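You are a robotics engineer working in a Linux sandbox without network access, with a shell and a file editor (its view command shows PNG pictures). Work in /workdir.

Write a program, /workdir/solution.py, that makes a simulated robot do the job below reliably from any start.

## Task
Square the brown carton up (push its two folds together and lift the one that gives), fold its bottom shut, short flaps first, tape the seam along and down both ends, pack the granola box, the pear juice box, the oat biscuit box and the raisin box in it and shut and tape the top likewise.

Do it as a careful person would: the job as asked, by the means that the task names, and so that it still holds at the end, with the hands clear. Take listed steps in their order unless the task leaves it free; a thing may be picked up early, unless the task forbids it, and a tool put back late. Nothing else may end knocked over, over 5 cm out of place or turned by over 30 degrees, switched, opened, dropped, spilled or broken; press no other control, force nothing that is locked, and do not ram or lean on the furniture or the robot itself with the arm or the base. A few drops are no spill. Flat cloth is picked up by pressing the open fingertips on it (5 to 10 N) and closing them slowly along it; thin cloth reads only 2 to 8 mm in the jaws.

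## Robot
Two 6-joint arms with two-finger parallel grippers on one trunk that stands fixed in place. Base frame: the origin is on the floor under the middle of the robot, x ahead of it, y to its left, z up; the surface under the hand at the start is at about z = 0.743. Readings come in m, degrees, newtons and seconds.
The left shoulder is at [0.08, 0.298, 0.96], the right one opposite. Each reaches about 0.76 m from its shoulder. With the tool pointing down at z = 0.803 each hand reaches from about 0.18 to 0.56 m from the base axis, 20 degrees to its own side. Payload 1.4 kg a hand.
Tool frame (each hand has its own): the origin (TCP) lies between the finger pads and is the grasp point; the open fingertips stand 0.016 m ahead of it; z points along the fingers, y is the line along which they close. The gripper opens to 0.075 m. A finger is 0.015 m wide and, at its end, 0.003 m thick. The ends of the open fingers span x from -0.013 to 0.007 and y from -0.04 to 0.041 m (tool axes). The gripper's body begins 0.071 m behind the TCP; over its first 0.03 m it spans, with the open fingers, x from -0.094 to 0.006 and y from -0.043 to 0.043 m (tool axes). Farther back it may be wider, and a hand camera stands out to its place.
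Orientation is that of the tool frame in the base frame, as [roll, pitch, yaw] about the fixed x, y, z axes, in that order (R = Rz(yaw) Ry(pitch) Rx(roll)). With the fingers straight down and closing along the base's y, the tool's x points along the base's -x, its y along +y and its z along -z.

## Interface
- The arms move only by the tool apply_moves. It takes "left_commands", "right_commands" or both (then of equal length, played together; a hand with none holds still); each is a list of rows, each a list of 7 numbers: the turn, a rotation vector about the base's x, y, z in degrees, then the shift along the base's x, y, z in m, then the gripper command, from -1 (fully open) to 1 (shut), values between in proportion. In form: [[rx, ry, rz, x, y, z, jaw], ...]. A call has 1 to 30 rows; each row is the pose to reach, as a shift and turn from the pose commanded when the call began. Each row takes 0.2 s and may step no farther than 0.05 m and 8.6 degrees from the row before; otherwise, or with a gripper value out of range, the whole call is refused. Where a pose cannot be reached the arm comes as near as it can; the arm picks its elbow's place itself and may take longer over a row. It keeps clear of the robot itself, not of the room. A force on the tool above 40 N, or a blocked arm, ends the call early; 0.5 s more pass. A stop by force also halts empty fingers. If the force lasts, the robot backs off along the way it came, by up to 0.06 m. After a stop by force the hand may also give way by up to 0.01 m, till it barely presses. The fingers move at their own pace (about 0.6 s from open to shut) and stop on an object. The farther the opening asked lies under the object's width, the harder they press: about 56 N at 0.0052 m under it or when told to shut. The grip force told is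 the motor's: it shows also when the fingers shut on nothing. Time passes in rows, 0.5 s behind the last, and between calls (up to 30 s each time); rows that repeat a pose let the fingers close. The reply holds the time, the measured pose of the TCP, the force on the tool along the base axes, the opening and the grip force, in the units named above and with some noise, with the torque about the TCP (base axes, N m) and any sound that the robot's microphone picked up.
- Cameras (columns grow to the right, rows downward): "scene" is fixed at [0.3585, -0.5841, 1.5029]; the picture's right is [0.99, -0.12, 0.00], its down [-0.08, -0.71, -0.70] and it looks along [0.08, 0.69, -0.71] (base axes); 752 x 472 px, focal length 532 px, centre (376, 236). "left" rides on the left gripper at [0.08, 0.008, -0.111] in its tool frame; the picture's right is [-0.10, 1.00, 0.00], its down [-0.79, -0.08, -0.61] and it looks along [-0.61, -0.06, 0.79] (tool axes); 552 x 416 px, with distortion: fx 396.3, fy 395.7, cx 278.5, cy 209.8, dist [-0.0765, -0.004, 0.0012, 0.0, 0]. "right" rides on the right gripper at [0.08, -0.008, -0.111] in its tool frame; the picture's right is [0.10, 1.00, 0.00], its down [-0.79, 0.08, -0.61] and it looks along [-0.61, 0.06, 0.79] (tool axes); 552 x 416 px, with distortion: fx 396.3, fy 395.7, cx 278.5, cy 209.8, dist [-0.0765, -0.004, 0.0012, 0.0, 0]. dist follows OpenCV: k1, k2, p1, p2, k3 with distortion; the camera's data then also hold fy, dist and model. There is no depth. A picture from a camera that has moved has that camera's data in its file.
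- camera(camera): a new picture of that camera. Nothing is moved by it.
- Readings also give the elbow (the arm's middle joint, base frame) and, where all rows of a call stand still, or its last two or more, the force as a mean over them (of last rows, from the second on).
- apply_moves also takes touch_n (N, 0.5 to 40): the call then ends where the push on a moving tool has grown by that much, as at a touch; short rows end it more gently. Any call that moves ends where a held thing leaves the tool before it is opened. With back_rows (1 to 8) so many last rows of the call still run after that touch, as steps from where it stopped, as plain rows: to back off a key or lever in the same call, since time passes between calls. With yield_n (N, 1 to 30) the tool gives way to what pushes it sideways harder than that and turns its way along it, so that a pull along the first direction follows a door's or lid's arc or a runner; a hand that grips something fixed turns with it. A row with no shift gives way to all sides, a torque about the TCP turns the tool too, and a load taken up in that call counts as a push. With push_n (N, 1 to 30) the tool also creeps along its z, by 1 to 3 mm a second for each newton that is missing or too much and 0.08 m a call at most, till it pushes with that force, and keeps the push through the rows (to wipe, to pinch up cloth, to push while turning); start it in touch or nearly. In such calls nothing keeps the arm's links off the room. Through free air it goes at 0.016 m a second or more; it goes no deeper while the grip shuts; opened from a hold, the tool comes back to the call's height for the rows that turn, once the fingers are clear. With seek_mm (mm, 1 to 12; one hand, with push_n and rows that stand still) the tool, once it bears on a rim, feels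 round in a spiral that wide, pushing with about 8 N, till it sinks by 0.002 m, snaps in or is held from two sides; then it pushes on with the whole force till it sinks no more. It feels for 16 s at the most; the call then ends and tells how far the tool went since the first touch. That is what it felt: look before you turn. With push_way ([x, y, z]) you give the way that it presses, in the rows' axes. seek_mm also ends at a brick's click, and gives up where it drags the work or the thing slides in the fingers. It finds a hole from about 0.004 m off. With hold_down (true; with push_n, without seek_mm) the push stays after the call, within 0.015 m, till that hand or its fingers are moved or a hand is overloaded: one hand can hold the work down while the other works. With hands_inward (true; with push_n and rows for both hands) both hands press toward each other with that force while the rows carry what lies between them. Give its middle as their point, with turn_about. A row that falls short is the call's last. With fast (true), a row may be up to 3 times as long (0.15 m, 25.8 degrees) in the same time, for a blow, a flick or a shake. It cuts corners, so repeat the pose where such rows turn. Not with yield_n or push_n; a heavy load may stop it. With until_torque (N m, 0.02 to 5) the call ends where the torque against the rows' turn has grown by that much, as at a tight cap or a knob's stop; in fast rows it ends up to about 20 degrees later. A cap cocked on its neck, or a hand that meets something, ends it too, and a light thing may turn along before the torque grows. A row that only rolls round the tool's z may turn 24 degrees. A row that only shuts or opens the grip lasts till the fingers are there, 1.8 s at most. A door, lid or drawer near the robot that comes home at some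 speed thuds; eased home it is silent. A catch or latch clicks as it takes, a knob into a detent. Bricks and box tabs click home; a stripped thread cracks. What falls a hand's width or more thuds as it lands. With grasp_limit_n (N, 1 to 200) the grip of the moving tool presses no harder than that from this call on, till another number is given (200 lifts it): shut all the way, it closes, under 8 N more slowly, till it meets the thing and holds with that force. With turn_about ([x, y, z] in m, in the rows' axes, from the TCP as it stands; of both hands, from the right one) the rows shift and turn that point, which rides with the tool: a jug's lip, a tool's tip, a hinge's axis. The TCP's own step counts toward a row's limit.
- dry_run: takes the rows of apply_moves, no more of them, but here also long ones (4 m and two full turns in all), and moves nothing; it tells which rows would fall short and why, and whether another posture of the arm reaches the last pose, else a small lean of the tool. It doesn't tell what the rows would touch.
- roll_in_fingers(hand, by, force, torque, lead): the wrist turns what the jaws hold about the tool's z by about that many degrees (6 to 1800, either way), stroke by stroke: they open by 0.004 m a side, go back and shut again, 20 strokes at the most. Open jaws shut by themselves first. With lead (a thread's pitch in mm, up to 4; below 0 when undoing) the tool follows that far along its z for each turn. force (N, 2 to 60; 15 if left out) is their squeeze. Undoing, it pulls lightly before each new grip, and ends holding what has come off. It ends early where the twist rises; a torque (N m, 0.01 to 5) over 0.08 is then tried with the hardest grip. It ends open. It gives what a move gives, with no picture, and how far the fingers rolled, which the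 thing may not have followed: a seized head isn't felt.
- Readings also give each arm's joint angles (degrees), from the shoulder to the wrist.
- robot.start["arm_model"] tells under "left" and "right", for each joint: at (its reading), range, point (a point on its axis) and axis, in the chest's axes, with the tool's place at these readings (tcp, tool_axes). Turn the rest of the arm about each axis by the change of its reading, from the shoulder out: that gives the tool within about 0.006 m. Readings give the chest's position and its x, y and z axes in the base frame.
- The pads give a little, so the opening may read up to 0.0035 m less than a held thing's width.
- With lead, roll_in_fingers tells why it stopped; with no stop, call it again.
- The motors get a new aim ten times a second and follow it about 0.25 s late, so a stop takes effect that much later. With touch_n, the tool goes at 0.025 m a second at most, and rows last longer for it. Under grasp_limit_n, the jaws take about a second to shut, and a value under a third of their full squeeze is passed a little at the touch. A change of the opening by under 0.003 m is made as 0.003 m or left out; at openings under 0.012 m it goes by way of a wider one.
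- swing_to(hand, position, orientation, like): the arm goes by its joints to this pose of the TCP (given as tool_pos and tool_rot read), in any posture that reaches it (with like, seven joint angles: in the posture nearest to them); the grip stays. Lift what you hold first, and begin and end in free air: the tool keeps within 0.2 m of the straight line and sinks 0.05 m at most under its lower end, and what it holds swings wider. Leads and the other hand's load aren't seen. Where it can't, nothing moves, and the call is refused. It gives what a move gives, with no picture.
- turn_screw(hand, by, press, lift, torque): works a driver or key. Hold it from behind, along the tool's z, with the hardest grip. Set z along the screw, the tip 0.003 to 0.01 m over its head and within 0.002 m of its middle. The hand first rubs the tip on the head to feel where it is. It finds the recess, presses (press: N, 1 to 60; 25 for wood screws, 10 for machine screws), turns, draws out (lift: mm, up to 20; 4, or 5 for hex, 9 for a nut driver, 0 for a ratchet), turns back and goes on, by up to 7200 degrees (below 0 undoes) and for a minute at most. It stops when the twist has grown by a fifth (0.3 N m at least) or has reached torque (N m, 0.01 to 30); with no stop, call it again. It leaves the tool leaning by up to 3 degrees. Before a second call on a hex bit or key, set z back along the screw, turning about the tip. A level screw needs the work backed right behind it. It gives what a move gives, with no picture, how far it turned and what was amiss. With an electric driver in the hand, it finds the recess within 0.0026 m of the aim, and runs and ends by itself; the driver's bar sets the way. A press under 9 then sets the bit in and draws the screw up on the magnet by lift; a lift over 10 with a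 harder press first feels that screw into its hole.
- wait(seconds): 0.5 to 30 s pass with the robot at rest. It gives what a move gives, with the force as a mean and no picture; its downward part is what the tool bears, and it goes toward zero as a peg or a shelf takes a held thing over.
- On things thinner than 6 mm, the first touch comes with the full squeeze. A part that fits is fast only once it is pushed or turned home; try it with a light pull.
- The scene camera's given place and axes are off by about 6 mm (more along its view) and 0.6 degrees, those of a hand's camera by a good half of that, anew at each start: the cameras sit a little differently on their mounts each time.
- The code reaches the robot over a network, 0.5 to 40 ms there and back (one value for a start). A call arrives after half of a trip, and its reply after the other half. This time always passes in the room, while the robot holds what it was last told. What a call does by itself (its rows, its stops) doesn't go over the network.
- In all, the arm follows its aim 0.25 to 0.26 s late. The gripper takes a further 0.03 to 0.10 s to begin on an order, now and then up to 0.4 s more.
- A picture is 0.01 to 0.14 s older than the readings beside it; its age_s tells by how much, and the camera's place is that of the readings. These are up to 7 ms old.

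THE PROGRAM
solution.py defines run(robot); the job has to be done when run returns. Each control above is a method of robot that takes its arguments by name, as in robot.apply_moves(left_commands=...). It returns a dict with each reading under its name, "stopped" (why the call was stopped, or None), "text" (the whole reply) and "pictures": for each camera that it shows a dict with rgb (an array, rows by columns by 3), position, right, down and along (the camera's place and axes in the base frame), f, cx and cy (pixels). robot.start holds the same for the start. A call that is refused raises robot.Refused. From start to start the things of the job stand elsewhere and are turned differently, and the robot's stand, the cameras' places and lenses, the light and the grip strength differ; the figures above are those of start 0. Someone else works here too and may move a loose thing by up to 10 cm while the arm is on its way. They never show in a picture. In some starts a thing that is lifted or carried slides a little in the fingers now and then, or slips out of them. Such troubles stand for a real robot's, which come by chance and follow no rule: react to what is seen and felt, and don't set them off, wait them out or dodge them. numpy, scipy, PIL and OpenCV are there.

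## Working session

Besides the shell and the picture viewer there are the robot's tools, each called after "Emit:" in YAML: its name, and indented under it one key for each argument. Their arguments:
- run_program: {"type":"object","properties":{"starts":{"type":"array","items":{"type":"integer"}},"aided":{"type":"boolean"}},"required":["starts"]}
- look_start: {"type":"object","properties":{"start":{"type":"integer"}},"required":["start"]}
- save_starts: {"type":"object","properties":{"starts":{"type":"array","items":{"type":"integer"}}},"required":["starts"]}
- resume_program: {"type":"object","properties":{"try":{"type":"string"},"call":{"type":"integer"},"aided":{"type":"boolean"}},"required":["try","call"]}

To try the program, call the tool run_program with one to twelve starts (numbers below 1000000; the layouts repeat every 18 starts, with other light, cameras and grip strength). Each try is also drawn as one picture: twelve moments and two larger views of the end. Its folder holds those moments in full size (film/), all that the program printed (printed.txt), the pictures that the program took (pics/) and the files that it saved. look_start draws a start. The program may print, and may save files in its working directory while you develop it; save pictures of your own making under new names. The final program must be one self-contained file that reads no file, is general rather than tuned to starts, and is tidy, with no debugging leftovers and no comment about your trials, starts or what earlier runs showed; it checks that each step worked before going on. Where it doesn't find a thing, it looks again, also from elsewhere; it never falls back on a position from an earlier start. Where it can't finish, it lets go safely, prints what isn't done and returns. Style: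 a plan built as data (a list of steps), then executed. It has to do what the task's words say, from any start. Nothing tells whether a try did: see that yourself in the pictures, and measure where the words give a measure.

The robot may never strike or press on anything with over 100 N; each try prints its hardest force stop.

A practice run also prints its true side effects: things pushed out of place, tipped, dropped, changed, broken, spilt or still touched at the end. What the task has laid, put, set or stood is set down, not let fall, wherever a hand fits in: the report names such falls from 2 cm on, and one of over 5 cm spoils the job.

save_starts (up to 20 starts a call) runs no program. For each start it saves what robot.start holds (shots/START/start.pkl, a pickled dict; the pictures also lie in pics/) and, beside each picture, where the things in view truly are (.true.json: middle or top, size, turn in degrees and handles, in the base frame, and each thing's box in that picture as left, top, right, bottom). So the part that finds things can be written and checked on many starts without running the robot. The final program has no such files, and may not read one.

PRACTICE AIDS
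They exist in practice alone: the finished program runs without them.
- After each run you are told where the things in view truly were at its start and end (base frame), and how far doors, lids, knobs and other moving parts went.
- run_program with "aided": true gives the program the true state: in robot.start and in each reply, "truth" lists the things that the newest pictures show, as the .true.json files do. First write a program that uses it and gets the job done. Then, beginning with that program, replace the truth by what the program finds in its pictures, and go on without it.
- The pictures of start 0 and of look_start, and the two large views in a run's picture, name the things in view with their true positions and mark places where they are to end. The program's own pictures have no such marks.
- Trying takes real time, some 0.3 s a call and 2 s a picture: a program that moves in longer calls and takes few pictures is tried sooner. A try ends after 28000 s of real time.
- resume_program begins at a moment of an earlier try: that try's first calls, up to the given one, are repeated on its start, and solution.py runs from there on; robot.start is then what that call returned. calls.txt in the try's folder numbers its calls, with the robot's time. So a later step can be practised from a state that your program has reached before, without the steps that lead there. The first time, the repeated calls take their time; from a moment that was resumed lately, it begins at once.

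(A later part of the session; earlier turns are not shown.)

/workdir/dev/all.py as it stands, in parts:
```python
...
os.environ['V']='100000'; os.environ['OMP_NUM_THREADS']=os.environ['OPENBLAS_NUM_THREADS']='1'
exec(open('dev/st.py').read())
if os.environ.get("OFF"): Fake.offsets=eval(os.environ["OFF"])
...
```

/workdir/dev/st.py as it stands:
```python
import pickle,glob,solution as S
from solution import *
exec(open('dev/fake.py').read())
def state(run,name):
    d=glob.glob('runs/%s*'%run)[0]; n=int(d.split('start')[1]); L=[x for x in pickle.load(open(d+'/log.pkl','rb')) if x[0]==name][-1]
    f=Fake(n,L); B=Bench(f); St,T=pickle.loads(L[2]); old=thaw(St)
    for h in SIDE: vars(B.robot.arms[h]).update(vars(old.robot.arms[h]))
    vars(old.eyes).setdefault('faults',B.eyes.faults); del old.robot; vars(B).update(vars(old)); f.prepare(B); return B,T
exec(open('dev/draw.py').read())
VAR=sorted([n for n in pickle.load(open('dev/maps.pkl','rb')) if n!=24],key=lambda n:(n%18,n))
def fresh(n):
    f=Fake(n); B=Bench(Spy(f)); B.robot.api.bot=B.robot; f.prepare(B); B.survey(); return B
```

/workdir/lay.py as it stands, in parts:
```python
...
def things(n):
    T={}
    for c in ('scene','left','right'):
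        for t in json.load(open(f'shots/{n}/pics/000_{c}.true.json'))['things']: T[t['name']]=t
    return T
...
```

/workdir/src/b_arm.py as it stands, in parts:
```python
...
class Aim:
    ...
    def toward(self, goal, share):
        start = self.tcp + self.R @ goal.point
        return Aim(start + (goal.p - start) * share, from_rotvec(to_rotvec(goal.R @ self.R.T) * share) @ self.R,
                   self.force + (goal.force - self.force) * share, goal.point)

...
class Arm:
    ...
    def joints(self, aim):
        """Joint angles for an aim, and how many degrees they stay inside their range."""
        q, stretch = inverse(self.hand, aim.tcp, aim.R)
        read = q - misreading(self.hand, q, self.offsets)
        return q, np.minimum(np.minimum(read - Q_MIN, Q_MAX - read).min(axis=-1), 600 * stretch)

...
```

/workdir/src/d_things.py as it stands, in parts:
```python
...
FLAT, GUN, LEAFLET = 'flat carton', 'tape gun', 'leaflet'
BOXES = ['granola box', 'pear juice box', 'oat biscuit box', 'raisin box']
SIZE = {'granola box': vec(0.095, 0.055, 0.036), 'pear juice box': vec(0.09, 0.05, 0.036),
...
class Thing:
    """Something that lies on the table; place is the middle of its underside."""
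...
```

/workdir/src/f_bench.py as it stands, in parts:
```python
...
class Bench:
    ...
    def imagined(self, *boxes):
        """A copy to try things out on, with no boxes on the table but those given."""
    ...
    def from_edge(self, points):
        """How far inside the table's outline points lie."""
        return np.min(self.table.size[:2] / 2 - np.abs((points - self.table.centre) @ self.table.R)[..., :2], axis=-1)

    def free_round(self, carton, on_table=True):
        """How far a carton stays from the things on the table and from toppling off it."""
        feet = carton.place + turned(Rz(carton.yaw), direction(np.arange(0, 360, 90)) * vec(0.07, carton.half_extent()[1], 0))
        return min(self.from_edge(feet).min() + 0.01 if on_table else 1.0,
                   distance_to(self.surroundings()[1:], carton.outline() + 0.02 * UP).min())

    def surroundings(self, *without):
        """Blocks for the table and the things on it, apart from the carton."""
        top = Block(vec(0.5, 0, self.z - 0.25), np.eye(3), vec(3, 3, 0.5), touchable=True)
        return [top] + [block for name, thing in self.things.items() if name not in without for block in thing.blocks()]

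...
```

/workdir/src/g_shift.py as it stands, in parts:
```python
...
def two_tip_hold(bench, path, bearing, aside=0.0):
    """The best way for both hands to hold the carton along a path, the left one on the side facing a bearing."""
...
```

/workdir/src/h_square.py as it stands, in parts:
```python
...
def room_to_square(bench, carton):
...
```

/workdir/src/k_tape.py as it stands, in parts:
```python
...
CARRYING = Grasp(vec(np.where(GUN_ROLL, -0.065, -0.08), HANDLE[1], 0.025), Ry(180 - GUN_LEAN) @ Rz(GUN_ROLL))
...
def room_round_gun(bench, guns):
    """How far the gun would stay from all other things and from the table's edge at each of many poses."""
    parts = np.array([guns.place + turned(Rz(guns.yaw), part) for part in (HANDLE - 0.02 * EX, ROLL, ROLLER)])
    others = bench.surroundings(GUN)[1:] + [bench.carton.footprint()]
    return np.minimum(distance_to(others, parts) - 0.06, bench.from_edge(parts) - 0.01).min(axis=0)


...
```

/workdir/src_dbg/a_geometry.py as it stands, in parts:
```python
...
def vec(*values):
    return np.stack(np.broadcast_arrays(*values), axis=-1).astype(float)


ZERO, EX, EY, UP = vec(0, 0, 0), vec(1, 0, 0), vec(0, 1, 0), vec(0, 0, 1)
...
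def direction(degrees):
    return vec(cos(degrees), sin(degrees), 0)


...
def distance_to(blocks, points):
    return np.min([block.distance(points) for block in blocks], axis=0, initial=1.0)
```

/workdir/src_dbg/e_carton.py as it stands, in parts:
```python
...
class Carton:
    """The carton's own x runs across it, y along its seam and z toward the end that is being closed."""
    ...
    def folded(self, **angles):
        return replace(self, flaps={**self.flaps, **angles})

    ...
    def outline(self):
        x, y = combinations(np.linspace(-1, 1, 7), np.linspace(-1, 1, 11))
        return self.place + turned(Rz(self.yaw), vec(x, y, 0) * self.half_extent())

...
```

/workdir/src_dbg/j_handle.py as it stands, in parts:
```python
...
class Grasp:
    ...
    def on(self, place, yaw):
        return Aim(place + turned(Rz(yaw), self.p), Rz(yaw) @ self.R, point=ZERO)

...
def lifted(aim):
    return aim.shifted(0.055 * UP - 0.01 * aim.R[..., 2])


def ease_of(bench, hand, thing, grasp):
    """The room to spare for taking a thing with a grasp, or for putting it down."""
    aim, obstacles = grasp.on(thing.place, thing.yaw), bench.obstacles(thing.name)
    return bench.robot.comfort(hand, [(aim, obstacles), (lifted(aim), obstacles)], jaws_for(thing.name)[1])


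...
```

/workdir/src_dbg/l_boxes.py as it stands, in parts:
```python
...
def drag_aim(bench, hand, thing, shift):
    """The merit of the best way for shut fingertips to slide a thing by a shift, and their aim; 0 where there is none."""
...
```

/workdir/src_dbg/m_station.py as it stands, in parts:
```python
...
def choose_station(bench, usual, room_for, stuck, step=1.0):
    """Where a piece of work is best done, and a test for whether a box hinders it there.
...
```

View /workdir/v/a.png

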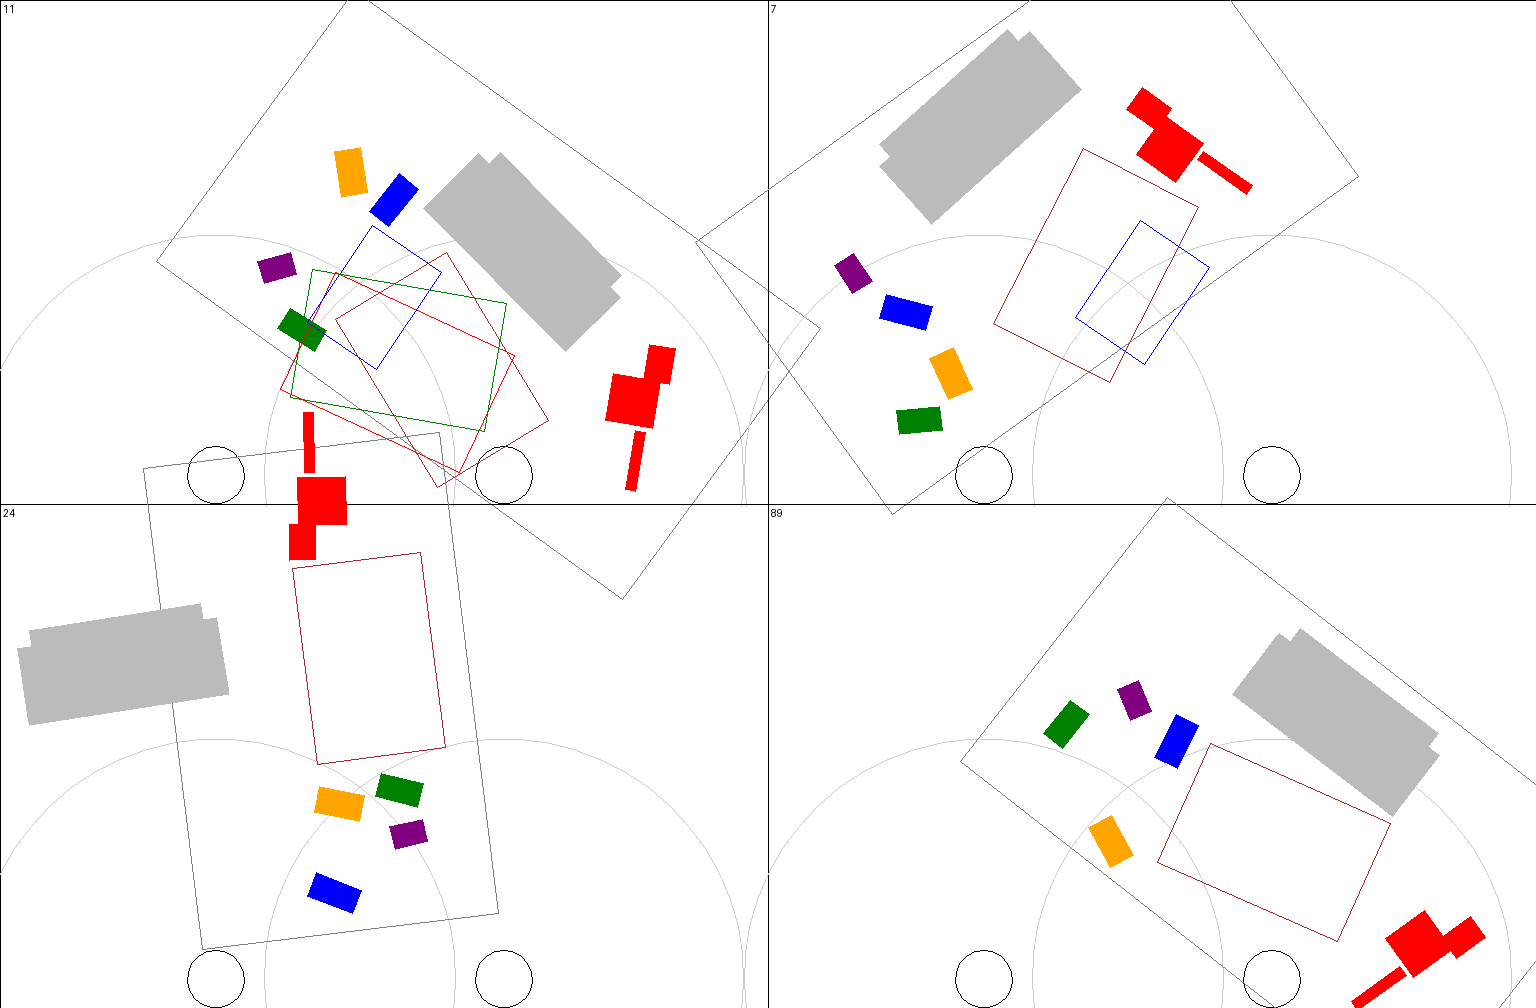

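View /workdir/runs/118_start209/film.png

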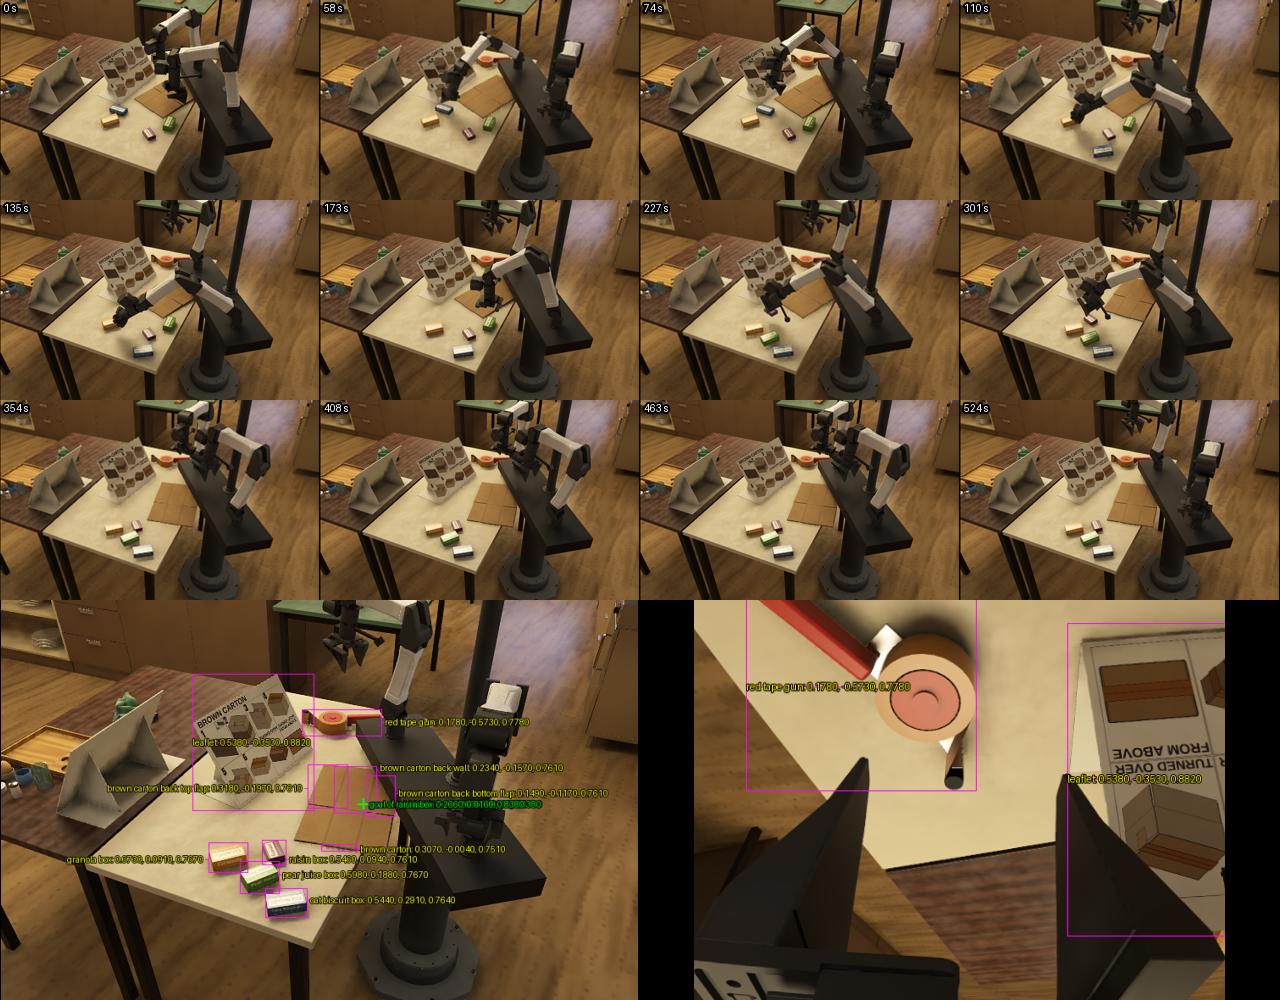

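```bash
cd /workdir && cat > /tmp/d2.py <<'E'
exec(open('dev/st.py').read())
B=fresh(11); z=B.z
for n,(x,y,a) in {'granola box':(.673,.091,7),'pear juice box':(.598,.188,18),'oat biscuit box':(.544,.291,-1),'raisin box':(.546,.094,-82)}.items(): B.things[n]=Thing(n,vec(x,y,z),a)
B.carton=Carton(vec(.272,-.079,z),-25.)
print('room here',room_to_square(B,B.carton),'edge',B.from_edge(B.carton.place))
st,_=choose_station(B,(0.45,-.2,0),room_to_square,())
start=B.carton
for goal in (st,replace(st,place=st.place+vec(.02,.03,0))):
  for shift,turn in ((1,1),(1,.65),(1,.35),(1,0),(.5,1),(.5,0),(0,0)):
    path=[start.toward(goal,shift*k,turn*k) for k in np.linspace(0,1,5)]
    gaps = [distance_to(B.surroundings()[1:], carton.outline() + 0.01 * UP).min() for carton in path]
    print(shift,turn,'gap %.3f edge %.3f'%(min(gaps),B.from_edge(path[-1].place)),[round(two_tip_hold(B,path,b,a)[0],3) for a in (0,.65,-.65) for b in (90,0,180)])
print('room map')
for yaw in (-40,-30,-20,-10,0):
  print('yaw',yaw)
  for x in np.arange(.42,.25,-.03):
    print('%.2f'%x,' '.join('%3d'%max(-1,1000*min(room_to_square(B.imagined(),c),B.imagined().free_round(c))) for y in np.arange(.06,-.25,-.03) for c in [Carton(vec(x,y,z),float(yaw))]))
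E
python3 /tmp/d2.py | sed 's/np.float64//g'; cat src/b_arm.py | sed -n 60,398p
```

```text
room here -0.00682488933810896 edge 0.10648765740108945
  > choose_station (0.27 -0.08 -25) -> (0.33 -0.08 -10) spare 0.007 
1 1 gap 0.011 edge 0.154 [(-0.002), (-0.056), (-0.056), (-0.026), (-0.082), (-0.03), (-0.0), (-0.03), (-0.082)]
1 0.65 gap 0.007 edge 0.154 [(-0.003), (-0.056), (-0.056), (-0.026), (-0.082), (-0.03), (-0.001), (-0.03), (-0.082)]
1 0.35 gap -0.003 edge 0.154 [(-0.001), (-0.056), (-0.056), (-0.026), (-0.082), (-0.03), (0.002), (-0.03), (-0.082)]
1 0 gap 0.004 edge 0.154 [(-0.002), (-0.056), (-0.056), (-0.026), (-0.082), (-0.03), (0.002), (-0.037), (-0.082)]
0.5 1 gap 0.030 edge 0.130 [(-0.0), (-0.056), (-0.056), (-0.026), (-0.082), (-0.03), (0.002), (-0.03), (-0.082)]
0.5 0 gap 0.015 edge 0.130 [(0.004), (-0.056), (-0.056), (-0.026), (-0.082), (-0.03), (0.002), (-0.03), (-0.082)]
0 0 gap 0.044 edge 0.106 [(0.006), (-0.056), (-0.056), (-0.026), (-0.082), (-0.03), (0.002), (-0.03), (-0.082)]
1 1 gap 0.007 edge 0.153 [(-0.001), (-0.056), (-0.056), (-0.026), (-0.082), (-0.03), (-0.001), (-0.03), (-0.082)]
1 0.65 gap -0.010 edge 0.153 [(-0.0), (-0.056), (-0.056), (-0.026), (-0.082), (-0.03), (0.001), (-0.03), (-0.082)]
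1 0.35 gap -0.010 edge 0.153 [(-0.001), (-0.056), (-0.056), (-0.026), (-0.082), (-0.03), (0.002), (-0.03), (-0.082)]
1 0 gap -0.010 edge 0.153 [(-0.0), (-0.056), (-0.056), (-0.026), (-0.082), (-0.03), (-0.002), (-0.035), (-0.082)]
0.5 1 gap 0.033 edge 0.130 [(-0.001), (-0.056), (-0.056), (-0.026), (-0.082), (-0.03), (0.002), (-0.03), (-0.082)]
0.5 0 gap 0.003 edge 0.130 [(0.006), (-0.056), (-0.056), (-0.026), (-0.082), (-0.03), (0.002), (-0.03), (-0.082)]
0 0 gap 0.044 edge 0.106 [(0.006), (-0.056), (-0.056), (-0.026), (-0.082), (-0.03), (0.002), (-0.03), (-0.082)]
room map
yaw -40
0.42  -1  -1  -1  -1  -1  -1  -1  -1  -1  -1  -1
0.39  -1  -1  -1  -1  -1  -1  -1  -1  -1  -1  -1
0.36  -1  -1  -1  -1  -1  -1  -1  -1  -1  -1  -1
0.33  -1  -1  -1  -1  -1  -1  -1  -1  -1  -1  -1
0.30  -1  -1  -1  -1  -1  -1  -1   0  -1  -1  -1
0.27  -1  -1  -1  -1  -1  -1  -1  -1  -1  -1  -1
yaw -30
0.42  -1  -1  -1  -1  -1  -1  -1  -1  -1  -1  -1
0.39  -1  -1  -1  -1  -1  -1  -1  -1  -1  -1  -1
0.36  -1  -1  -1  -1  -1  -1  -1  -1  -1  -1  -1
0.33  -1  -1  -1  -1  -1  -1  -1  -1  -1  -1  -1
0.30  -1  -1  -1  -1  -1  -1  -1  -1  -1  -1  -1
0.27  -1  -1  -1  -1  -1  -1  -1  -1  -1  -1  -1
yaw -20
0.42  -1  -1  -1  -1  -1  -1  -1  -1  -1  -1  -1
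0.39  -1  -1  -1  -1  -1  -1   0  -1  -1  -1  -1
0.36  -1  -1  -1  -1  -1  -1   0   2  -1  -1  -1
0.33  -1  -1  -1  -1  -1  -1   3   0   2  -1  -1
0.30  -1  -1  -1  -1  -1   2   2   8   0  -1  -1
0.27  -1  -1  -1  -1  -1  -1  -1  -1  -1  -1  -1
yaw -10
0.42  -1  -1  -1  -1  -1  -1  -1  -1  -1  -1  -1
0.39  -1  -1  -1  -1  -1  -1  -1  -1  -1  -1  -1
0.36  -1  -1  -1  -1  -1  -1  -1  -1  -1  -1  -1
0.33  -1  -1  -1  -1   0  10  -1  -1  -1  -1  -1
0.30  -1  -1  -1  -1  -1   3   2  -1  -1  -1  -1
0.27  -1  -1  -1  -1  -1  -1   2   2  -1  -1  -1
yaw 0
0.42  -1  -1  -1  -1  -1  -1  -1  -1  -1  -1  -1
0.39  -1  -1  -1  -1  -1  -1  -1  -1  -1  -1  -1
0.36  -1  -1  -1  -1  -1  -1  -1  -1  -1  -1  -1
0.33  -1  -1  -1  -1  -1  -1  -1  -1  -1  -1  -1
0.30  -1  -1  -1  -1  -1  -1  -1  -1  -1  -1  -1
0.27  -1  -1  -1  -1  -1  -1  -1  -1  -1  -1  -1
    change = 100 * (inverse(hand, p + truing(offsets) / 100, R)[0] - q)
    return offsets + change / np.maximum(np.abs(change).max(axis=-1, keepdims=True) / 12, 1)


def really(hand, read, offsets):
    """The real joint angles, from those that are read."""
    q = read
    for _ in range(6):
        q = read + misreading(hand, q, offsets)
    return q


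def lean_for(hand, q, force, point):
    """How far the soft joints must be aimed past q to exert a force at a point of the tool."""
    shoulder, elbow, wrist, knuckle, R = joint_places(hand, q)
    at = knuckle + R @ (WRIST_TO_TCP + point)
    across = Rz(q[0])[:, 1]
    axes = np.array([UP, across, across, across, R @ Rz(-q[5])[:, 0], R[:, 2]])
    places = np.array([ARM_BASE[hand], shoulder, elbow, wrist, knuckle, knuckle])
    return np.degrees(np.cross(axes, at - places) @ force / STIFFNESS)


def friction(q):
    """The degrees by which each joint trails; the shoulder trails more as the arm reaches out."""
    return vec(0.35, 0.88 + 0.95 * sin(q[1]), 0.95, 0.75, 0.6, 0.5)


def hand_balls(opening):
    """Balls that cover the hand and its camera: x, y, z in the tool frame, radius, and leeway for touching."""
    half = opening / 2
    paired = np.array([(-0.003, half + 0.001, 0.009, 0.007, 0.03), (-0.010, half + 0.003, -0.012, 0.012, 0.014),
                       (-0.020, 0.7 * half + 0.008, -0.038, 0.020, 0.007),
                       (-0.016, 0.021, -0.082, 0.024, 0), (-0.071, 0.021, -0.086, 0.024, 0)])
    single = [(-0.044, 0, -0.125, 0.036, 0), (0.082, 0, -0.122, 0.027, 0), (0.03, 0, -0.13, 0.014, 0)]
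    return np.vstack([paired, paired * (1, -1, 1, 1, 1), single])


@dataclass
class Aim:
    """Where a point of the tool is to be, how the tool is turned and what force it exerts there."""
    p: np.ndarray
    R: np.ndarray
    force: np.ndarray = field(default_factory=ZERO.copy)
    point: np.ndarray = field(default_factory=TIP.copy)

    @property
    def tcp(self):
        return self.p - self.R @ self.point

    def __getitem__(self, index):
        return replace(self, p=self.p[index] if self.p.ndim > 1 else self.p,
                       R=self.R[index] if self.R.ndim > 2 else self.R)

    def shifted(self, by, force=ZERO):
        return replace(self, p=self.p + by, force=force)

    def toward(self, goal, share):
        start = self.tcp + self.R @ goal.point
        return Aim(start + (goal.p - start) * share, from_rotvec(to_rotvec(goal.R @ self.R.T) * share) @ self.R,
                   self.force + (goal.force - self.force) * share, goal.point)

    def rows_to(self, goal, step, turn):
        shift, angle = norm(goal.p - self.tcp - self.R @ goal.point), norm(to_rotvec(goal.R @ self.R.T))
        return max(1, math.ceil(max(shift / step, angle / turn, norm(goal.force - self.force) / 4) - 1e-6))


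class Arm:
    """What is known of one arm: its aim, its last command and what it carries."""

    def __init__(self, hand):
        self.hand = hand
        self.opening = FULL_OPENING
        self.offsets = np.zeros(6)                 # of the joints, from their readings
        self.aim = self.q = self.command = self.drag = self.trim = None
        self.weight = self.weight_at = self.load_balls = None
        self.carry()

    def start_from(self, p, R):
        self.q = really(self.hand, inverse(self.hand, p, R)[0], self.offsets)
        self.command, self.aim = Aim(p, R, point=ZERO), self.aim_at(self.q)
        self.drag, self.trim = np.zeros(6), np.zeros(6)

    def carry(self, weight=0.0, weight_at=ZERO, balls=()):
        self.weight, self.weight_at, self.load_balls = weight, weight_at, np.reshape(balls, (-1, 5))

    def balls(self, q, opening=None):
        """Centres, radii and leeways of the balls that cover the hand, its load and, last, the arm's links."""
        tool = np.vstack([hand_balls(self.opening if opening is None else opening), self.load_balls])
        shoulder, elbow, wrist, knuckle, R = joint_places(self.hand, q)
        motor = knuckle - 0.068 * (R @ Rz(-q[..., 5]))[..., 0]
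        links = [motor, knuckle, *(wrist + (elbow - wrist) * k for k in (0, 0.25, 0.5, 0.75, 1)),
                 *(elbow + (shoulder - elbow) * k for k in (0.3, 0.6))]
        on_tool = knuckle[..., None, :] + (tool[:, :3] + WRIST_TO_TCP) @ np.swapaxes(R, -1, -2)
        return (np.concatenate([on_tool, np.stack(links, axis=-2)], axis=-2),
                np.r_[tool[:, 3], 0.04, 0.04, 0.045, 0.04, 0.04, 0.052, 0.07, 0.045, 0.045], np.r_[tool[:, 4], np.zeros(9)])

    def joints(self, aim):
        """Joint angles for an aim, and how many degrees they stay inside their range."""
        q, stretch = inverse(self.hand, aim.tcp, aim.R)
        read = q - misreading(self.hand, q, self.offsets)
        return q, np.minimum(np.minimum(read - Q_MIN, Q_MAX - read).min(axis=-1), 600 * stretch)

    def aim_at(self, q):
        return Aim(*forward(self.hand, q), point=ZERO)

    def solve(self, aim):
        """Joint angles for an aim; at the end of the arm's reach the tool may lean a little."""
        def miss(angles):
            got = self.aim_at(angles)
            return np.r_[(got.p + got.R @ aim.point - aim.p) / 0.004, to_rotvec(got.R @ aim.R.T) / 15]

        q, slack = self.joints(aim)
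        if slack < 2:
            error = misreading(self.hand, q, self.offsets) * (1, 1, 0, 1, 1, 1)
            low, high = Q_MIN + error + vec(2, 2, 12, 2, 2, 2), Q_MAX + error - 2
            q = optimize.least_squares(miss, np.clip(q, low + 0.01, high - 0.01), bounds=(low, high), max_nfev=20).x
            if norm(miss(q)) > 1:
                raise Failed(f'the {self.hand} hand cannot reach {aim.p.round(3)}')
        return q

    def commands(self, path, joints):
        """Poses to command so that the soft, sticky joints follow a path of aims."""
        result = []
        read = joints - misreading(self.hand, np.array(joints), self.offsets)
        for aim, q, motors, ahead in zip(path, joints, read, joints[1:] + joints[-1:]):
            self.drag = np.clip(self.drag + 6 * (q - self.q), -friction(q), friction(q))
            self.aim, self.q = aim, q
            lean = lean_for(self.hand, q, aim.force, aim.point) + lean_for(self.hand, q, self.weight * UP, self.weight_at)
            lead = (ahead - q) * (0, 0, 0, 0.6, 0.6, 0.6)
            target = np.clip(motors + self.drag + self.trim + lean + lead, Q_MIN + 1, Q_MAX - 1)
            result.append(Aim(*forward(self.hand, target), point=ZERO))
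        return result


class Robot:
    """Moves both arms along lines, with forces, and round obstacles."""

    def __init__(self, api):
        self.api = api
        self.reply = api.start
        self.heard = ''
        self.random = np.random.default_rng(0)
        self.arms = {hand: Arm(hand) for hand in SIDE}
        for hand, arm in self.arms.items():
            arm.start_from(*self.reading(hand))

    def reading(self, hand):
        R = Rotation.from_euler('xyz', self.reply[hand + '_tool_rot'], degrees=True).as_matrix()
        return vec(*self.reply[hand + '_tool_pos']), R

    def posture(self, hand):
        """The joint angles that an arm has got to."""
        return really(hand, inverse(hand, *self.reading(hand))[0], self.arms[hand].offsets)

    def place(self, hand):
        """Where the aimed point of a tool has got to."""
        p, R = forward(hand, self.posture(hand))
        return p + R @ self.aim(hand).point

    def aim(self, hand):
        return self.arms[hand].aim

    def opening(self, hand):
        return self.reply[hand + '_opening']

    def picture(self, camera):
        return self.api.camera(camera=camera)['pictures'][camera]

    def play(self, paths, rest=1, **options):
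        """Follow one aim a row with each hand in paths."""
        count = max(map(len, paths.values())) + rest
        paths = {hand: path + path[-1:] * (count - len(path)) for hand, path in paths.items()}
        joints = {hand: [self.arms[hand].solve(aim) for aim in path] for hand, path in paths.items()}
        ahead = {hand: self.arms[hand].commands(paths[hand], joints[hand]) for hand in paths}
        for _ in range(count + 2):
            marks, rows = {hand: [self.arms[hand].command] + ahead[hand] for hand in paths}, {hand: [] for hand in paths}
            for i in range(max(map(len, ahead.values()))):
                parts = max(m[i].rows_to(m[i + 1], 0.048, 8.4) for m in marks.values())
                for hand, m in marks.items():
                    rows[hand] += [m[i].toward(m[i + 1], (k + 1) / parts) for k in range(parts)]
            played = self.send({hand: rows[hand][:30] for hand in paths}, options)
            ahead = {hand: rows[hand][played:] for hand in paths}
            if not any(ahead.values()):
                return
        self.halt('they do not get on')

    def send(self, rows, options):
        """One call to the robot; gives how many rows were played.

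        It does no harm where a call ends because a row falls a little short or a flap slips from between the jaws.
        """
        call = {}
        for hand, poses in rows.items():
            origin, jaw = self.arms[hand].command, 1 - 2 * self.arms[hand].opening / FULL_OPENING
            call[hand + '_commands'] = [np.r_[to_rotvec(pose.R @ origin.R.T), pose.p - origin.p, jaw].tolist() for pose in poses]
        self.reply = self.api.apply_moves(**call, **options)
        text, stopped = self.reply['text'], self.reply['stopped']
        self.heard += ''.join(line for line in text.splitlines() if 'heard' in line)
        slipped = re.search(r'row (\d+) \((\w+) hand\): the held thing left', stopped or '')
        short = re.search(r'out of reach.*?row (\d+).*?short by ([\d.]+) m', text)
        if stopped and (not slipped or self.arms[slipped[2]].weight) or short and float(short[2]) > 0.035:
            self.halt(stopped or 'a pose is out of reach')
        played = int((slipped or short)[1]) if slipped or short else max(map(len, rows.values()))
        for hand, arm in self.arms.items():
            if slipped or f'{hand} hand out of reach' in text:
                arm.command = Aim(*self.stay(hand), point=ZERO)
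            elif hand in rows:
                arm.command = rows[hand][played - 1]
        return played

    def halt(self, why):
        for hand, arm in self.arms.items():
            arm.start_from(*self.stay(hand))
        raise Failed(f'the arms have stopped: {why}')

    def stay(self, hand):
        """Make a hand's measured pose the commanded one, and give it."""
        pose = self.reading(hand)
        with contextlib.suppress(self.api.Refused):
            self.reply = self.api.swing_to(hand=hand, position=self.reply[hand + '_tool_pos'],
                                           orientation=self.reply[hand + '_tool_rot'])
        return pose

    def move(self, step=0.035, turn=7.0, rest=1, touch=None, **routes):
        """Go on straight lines through one aim or a list of aims per hand; the hands keep in step."""
        routes = {hand: [self.aim(hand)] + (r if isinstance(r, list) else [r]) for hand, r in routes.items()}
        legs = max(map(len, routes.values()))
        routes = {hand: r + r[-1:] * (legs - len(r)) for hand, r in routes.items()}
        paths = {hand: [] for hand in routes}
        for i in range(legs - 1):
            count = max(r[i].rows_to(r[i + 1], step, turn) for r in routes.values())
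            for hand, r in routes.items():
                paths[hand] += [r[i].toward(r[i + 1], (k + 1) / count) for k in range(count)]
        self.play(paths, rest, **{'touch_n': touch} if touch else {})

    def follow(self, stages, **pace):
        """Move through a list of stages, each with one aim per hand."""
        self.move(**pace, **{hand: [stage[hand] for stage in stages] for hand in stages[0]})

    def grip(self, limit=200, **openings):
        for hand, opening in openings.items():
            self.arms[hand].opening = opening
        self.play({hand: [self.aim(hand)] for hand in openings}, rest=3, grasp_limit_n=limit)

    def wait(self, seconds):
        self.reply = self.api.wait(seconds=seconds)

    def stiffen(self, *hands, gain=0.6):
        """From now on, make up for part of what the joints miss of their aim."""
        for hand in hands:
            arm, most = self.arms[hand], vec(2, 2, 2, 6, 6, 3)
            miss = arm.q - self.posture(hand)
            arm.trim = np.clip(arm.trim + gain * miss * (miss * arm.drag > 0), -most, most)
            arm.drag = np.clip(arm.drag + 4 * miss, -friction(arm.q), friction(arm.q))

    def relax(self, *hands):
        for hand in hands:
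            self.arms[hand].trim = np.zeros(6)

    def settle(self, *hands):
        """Bring tools that hang in free air right to their aims."""
        self.stiffen(*hands, gain=0.9)
        self.play({hand: [self.aim(hand)] for hand in hands})

    def apart(self, left, right):
        """The least distance between the arms, for joint angles of both."""
        (a, a_radii, _), (b, b_radii, _) = self.arms['left'].balls(left), self.arms['right'].balls(right)
        return np.min(norm(a[..., None, :] - b[..., None, :, :]) - b_radii - a_radii[:, None], axis=(-1, -2))

    def room(self, hand, q, obstacles, other=None, opening=None, touching=False):
        """An arm's least distance from the obstacles, the robot's body and the other arm at angles `other`."""
        centres, radii, leeway = self.arms[hand].balls(q, opening)
        foot = Block(ARM_BASE[hand] - 0.03 * UP, np.eye(3), vec(0.13, 0.13, 0.16))
        trunk = replace(TRUNK, centre=TRUNK.centre + 0.65 * np.maximum(truing(self.arms[hand].offsets) * EX, 0))
        gaps = [block.distance(centres) - radii + leeway * (touching and block.touchable) for block in [trunk, MAST, *obstacles]]
        gap = np.minimum(np.min(gaps, axis=(0, -1)), (foot.distance(centres) - radii)[..., :-6].min(axis=-1))
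        return gap if other is None else np.minimum(gap, self.apart(**{hand: q, OTHER[hand]: other}) - 0.01)

    def comfort(self, hand, stages, opening=None):
        """How much room and reach candidates have to spare; a stage is (aims, obstacles[, the other arm's angles])."""
        solved = [self.arms[hand].joints(stage[0]) for stage in stages]
        spare = np.atleast_1d(0.002 * np.min(np.broadcast_arrays(*[slack for _, slack in solved]), axis=0))
        for (q, _), (_, *around) in zip(solved, stages):
            fit = spare > 0
            q = np.broadcast_to(q, (len(spare), 6))[fit]
            spare[fit] = np.minimum(spare[fit], self.room(hand, q, *around, opening=opening, touching=True))
        return spare

    def route(self, hand, goal, obstacles, other, clearance=0.025):
        """Joint angles that lead to the goal with room to spare, by way of up to two corners."""
        start = self.arms[hand].q
        at_start, at_goal = self.room(hand, np.array([start, goal]), obstacles, other) - 0.003

        def clear(a, b):
            q = np.linspace(a, b, int(norm((b - a) * SWEEP) / 0.015) + 2)
            needed = np.minimum(at_start + 0.1 * norm((q - start) * SWEEP), at_goal + 0.1 * norm((q - goal) * SWEEP))
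            return np.all(self.room(hand, q, obstacles, other) >= np.minimum(needed, clearance))

        if clear(start, goal):
            return [start, goal]
        scatter = self.random.normal(0, (0.6, 0.6, 0.7, 1, 1, 1), (1200, 6)) * np.linspace(8, 70, 1200)[:, None]
        corners = np.clip(start + (goal - start) * self.random.uniform(size=(1200, 1)) + scatter,
                          Q_MIN + (50, 30, 18, 4, 4, 4), Q_MAX - (80, 20, 14, 4, 4, 4))
        from_start, from_goal = [], [goal]
        for q in corners[self.room(hand, corners, obstacles, other) > clearance]:
            if clear(start, q):
                from_start.append(q)
                for corner in from_goal[:8]:
                    if clear(q, corner):
                        return [start, q, corner, goal]
            elif clear(q, goal):
                from_goal.append(q)
                for corner in from_start[:8]:
                    if clear(corner, q):
                        return [start, corner, q, goal]
        if clearance < np.clip(min(at_start, at_goal), 0, 0.01):
            raise Failed(f'the {hand} arm finds no free way')
        return self.route(hand, goal, obstacles, other, clearance - 0.01)

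    def travel(self, obstacles, opening=None, pace=1.0, **goals):
        """Go to aims through free air: both hands at once where they stay apart, else one after the other."""
        ends, ways = {hand: arm.q for hand, arm in self.arms.items()}, {}
        solved = {hand: self.arms[hand].solve(goal) for hand, goal in goals.items()}
        for hand in sorted(goals, key=lambda hand: self.apart(**{**ends, hand: solved[hand]}) < 0.02):
            arm = self.arms[hand]
            final = arm.opening if opening is None else opening
            arm.opening, ends[hand] = max(arm.opening, final), solved[hand]
            corners = self.route(hand, ends[hand], obstacles, ends[OTHER[hand]])
            arm.opening = final
            counts = np.ceil(np.max(np.abs(np.diff(corners, axis=0)) / (5, 6, 7, 7, 7, 8), axis=1) / pace).astype(int)
            ways[hand] = np.vstack([np.linspace(a, b, n, endpoint=False) for a, b, n in zip(corners, corners[1:], counts)]
                                   + [ends[hand]])
        self.relax(*goals)
        rows = np.arange(max(map(len, ways.values())))
        at_once = len(ways) < 2 or self.apart(**{h: q[np.minimum(rows, len(q) - 1)] for h, q in ways.items()}).min() > 0.04
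        paths = {hand: [self.arms[hand].aim_at(q) for q in way[1:-1]] + [goals[hand]] for hand, way in ways.items()}
        for group in [paths] if at_once else [{hand: path} for hand, path in paths.items()]:
            self.play(group)
```

```bash
cd /workdir && grep -n "raise Failed" src/*.py | cut -c1-150; cat > /tmp/d3.py <<'E'
exec(open('dev/st.py').read())
B=fresh(7); z=B.z
gun=B.things[GUN]
print('flat',ease_of(B,'right',gun,CARRYING))
B.carton=Carton(vec(.44,-.03,z),56.,0.,0.).folded(left=90.,right=90.,near=55.,far=55.)
print(ease_of(B,'right',gun,CARRYING))
for g in CARRYING:
    a=g.on(gun.place,gun.yaw); print(B.robot.arms['right'].joints(a),B.robot.arms['right'].joints(lifted(a))[1])
for az in range(150,330,15):
    sh=.07*direction(az); g2=replace(gun,place=gun.place+sh)
    print(az,ease_of(B,'right',g2,CARRYING).max().round(3),room_round_gun(B,g2).round(3),drag_aim(B,'right',gun,sh)[0],drag_aim(B,'left',gun,sh)[0])
E
python3 /tmp/d3.py; sed -n 1,60p src/b_arm.py
```

```text
src/b_arm.py:177:                raise Failed(f'the {self.hand} hand cannot reach {aim.p.round(3)}')
src/b_arm.py:273:        raise Failed(f'the arms have stopped: {why}')
src/b_arm.py:376:            raise Failed(f'the {hand} arm finds no free way')
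src/f_bench.py:89:            raise Failed(f'not found: {", ".join(missing)}')
src/f_bench.py:121:            raise Failed('the carton does not look as expected')
src/g_shift.py:65:        raise Failed('there is no way to slide the carton')
src/h_square.py:32:        raise Failed('the fingertips miss the folds')
src/h_square.py:39:            raise Failed('a fingertip slips off its fold')
src/h_square.py:43:    raise Failed('the carton does not give')
src/h_square.py:104:        raise Failed('the carton springs back')
src/h_square.py:115:        raise Failed('the flap is not between the fingers')
src/h_square.py:171:        raise Failed('the carton still lies on its side')
src/i_fold.py:31:    raise Failed(f'the {name} flap does not fold')
src/i_fold.py:71:    raise Failed('there is no way to carry the carton')
src/i_fold.py:106:        raise Failed(f'the {name} flap does not bend')
src/i_fold.py:129:        raise Failed('the short flaps do not stay down')
src/i_fold.py:189:        raise Failed('a long flap springs back')
src/j_handle.py:71:            raise Failed(f'the {name} is not found')
src/j_handle.py:79:        raise Failed(f'the {thing.name} has been moved')
src/j_handle.py:108:        raise Failed(f'the {name} does not sit in the jaws')
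src/k_tape.py:60:            raise Failed('the tape gun sits askew in the jaws')
src/k_tape.py:86:                raise Failed('the roller has left its line')
src/k_tape.py:131:    raise Failed('the tape gun is out of reach')
src/k_tape.py:144:        raise Failed('there is no place for the tape gun')
src/k_tape.py:189:        raise Failed('the seam is not taped all the way')
src/k_tape.py:214:        raise Failed('the tape does not take')
src/k_tape.py:234:        raise Failed('the tape has torn on the way')
src/m_station.py:39:        raise Failed('there is no place on the table for this work')
src/m_station.py:71:            raise Failed('the carton does not get to where there is room')
src/n_pack.py:46:            raise Failed('the carton has not turned')
src/n_pack.py:118:        raise Failed('the carton was in the way of a box')
src/n_pack.py:129:        raise Failed(f'the {box.name} does not get down into the carton')
flat [-0.141 -0.178 -0.221 -0.096 -0.053 -0.081 -0.154 -0.211]
[-0.141 -0.178 -0.221 -0.096 -0.053 -0.081 -0.154 -0.211]
(array([ 10.347,  86.039,  13.76 ,  73.004,  -6.961, -43.824]), np.float64(-66.53606124395381)) -70.48157455550222
(array([ 12.096,  86.618,  13.76 ,  79.622,  -0.   , -42.514]), np.float64(-84.78654103002401)) -88.99231615819356
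(array([ 13.954,  87.93 ,  13.76 ,  87.47 ,   7.785, -40.032]), np.float64(-106.54547628759006)) -110.7019900582747
(array([  8.061,  86.077,  13.76 ,  64.635, -15.78 , -44.384]), np.float64(-44.97847684665772)) -48.215562094316276
(array([  5.655,  87.057,  13.76 ,  55.294, -24.945, -43.597]), np.float64(-24.350876470559314)) -26.397577462324495
(array([  5.611,  87.209,  13.76 ,  72.432,  -7.53 , 131.435]), np.float64(-36.95703382093916)) -40.34932005505214
(array([  9.489,  86.091,  13.76 ,  87.241,   7.068, 135.318]), np.float64(-71.66632110311278)) -77.01074718114694
(array([ 12.181,  86.829,  13.76 ,  98.404,  16.567, 140.361]), np.float64(-99.8352039779742)) -105.64716301280852
150 0.016 0.033 0.0 0.0
165 0.026 0.033 0.0 0.0
180 0.03 0.041 0.0 0.0
195 0.028 0.053 0.0 0.0
210 0.019 0.068 0.0 0.0
225 0.005 0.071 0.0 0.0
240 -0.012 0.077 1.0002745273202904 0.0
255 -0.033 0.086 0.9972047871517339 0.0
270 -0.055 0.099 0.0 0.0
285 -0.076 0.115 0.0 0.0
300 -0.095 0.133 0.0 0.0
315 -0.112 0.124 0.0 0.0

# ---------------------------------------------------------------- the arms

SIDE = {'left': 1.0, 'right': -1.0}
OTHER = {'left': 'right', 'right': 'left'}
ARM_BASE = {hand: vec(0.06, 0.3 * side, 0.96) for hand, side in SIDE.items()}
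UPPER_ARM, FOREARM, FOREARM_BEND, WRIST = 0.264, 0.2523, 13.76, 0.074
WRIST_TO_TCP = vec(0.044, 0, 0.1665)
Q_MIN, Q_MAX = vec(-148, -88, 20, -88, -88, -118), vec(173, 118, 175, 88, 88, 118)
SWEEP = vec(8, 7, 6, 4, 3, 2) / 1000               # about how far the hand goes per degree of a joint
TRUED = vec(0, 32, 124, 24, 0, 0)                  # the posture in which the TCP lies where it is read
SAG = vec(0, 0.7, 0.4, 0, 0, 0)                    # how far the arm's weight takes the joints past their readings
STIFFNESS = vec(80, 80, 80, 10, 10, 10)            # N m per radian
FULL_OPENING = 0.075
TIP = vec(-0.003, 0, 0.016)                        # between the fingertips, in the tool frame
CAMERA = vec(0.08, 0, -0.111)
TRUNK = Block(vec(-0.05, 0, 0.766), np.eye(3), vec(0.422, 0.866, 0.222))
MAST = Block(vec(-0.028, 0, 1.2), np.eye(3), vec(0.065, 0.06, 0.8))


def joint_places(hand, q):
    """Shoulder, elbow, both wrist joints and the tool's axes for joint angles q."""
    azimuth, lift, bend, flex, yaw, roll = np.moveaxis(q, -1, 0)
    pitch = lift + bend + flex
    pitches = vec(90, lift, lift + bend - FOREARM_BEND, pitch)[..., None]
    links = (sin(pitches) * direction(azimuth)[..., None, :] + cos(pitches) * UP)
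    places = ARM_BASE[hand] + np.cumsum(links * [[0.02], [UPPER_ARM], [FOREARM], [WRIST]], axis=-2)
    return *np.moveaxis(places, -2, 0), Rz(azimuth) @ Ry(pitch) @ Rx(yaw) @ Rz(roll)


def forward(hand, q):
    *_, knuckle, R = joint_places(hand, q)
    return knuckle + R @ WRIST_TO_TCP, R


def inverse(hand, p, R):
    """Joint angles for a tool pose, and by how much the arm could stretch farther."""
    c = p - R @ WRIST_TO_TCP - ARM_BASE[hand]
    azimuth = heading(c)
    M = Rz(-azimuth) @ R
    yaw = -np.degrees(np.arcsin(np.clip(M[..., 1, 2], -1, 1)))
    pitch = (angle_of(M[..., 2, 2], M[..., 0, 2]) + 30) % 360 - 30
    out, up = norm(c * LEVEL) - 0.02 - WRIST * sin(pitch), c[..., 2] - WRIST * cos(pitch)
    span = np.hypot(out, up)
    bend = np.degrees(np.arccos(np.clip((span ** 2 - UPPER_ARM ** 2 - FOREARM ** 2) / (2 * UPPER_ARM * FOREARM), -1, 1)))
    shoulder = angle_of(up, out) - angle_of(UPPER_ARM + FOREARM * cos(bend), FOREARM * sin(bend))
    elbow = bend + FOREARM_BEND
    q = vec(azimuth, shoulder, elbow, pitch - shoulder - elbow, yaw, angle_of(M[..., 1, 1], M[..., 1, 0]))
    return q, UPPER_ARM + FOREARM - span


def truing(offsets):
    """The shift with which the robot makes up for the offsets of an arm's joints."""
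    return np.subtract(*forward('left', np.array([TRUED - offsets, TRUED]))[0])


def misreading(hand, q, offsets):
    """By how much real joint angles q exceed those that are read; an outstretched arm cannot make all of the shift."""
    p, R = forward(hand, q)
    change = 100 * (inverse(hand, p + truing(offsets) / 100, R)[0] - q)
```

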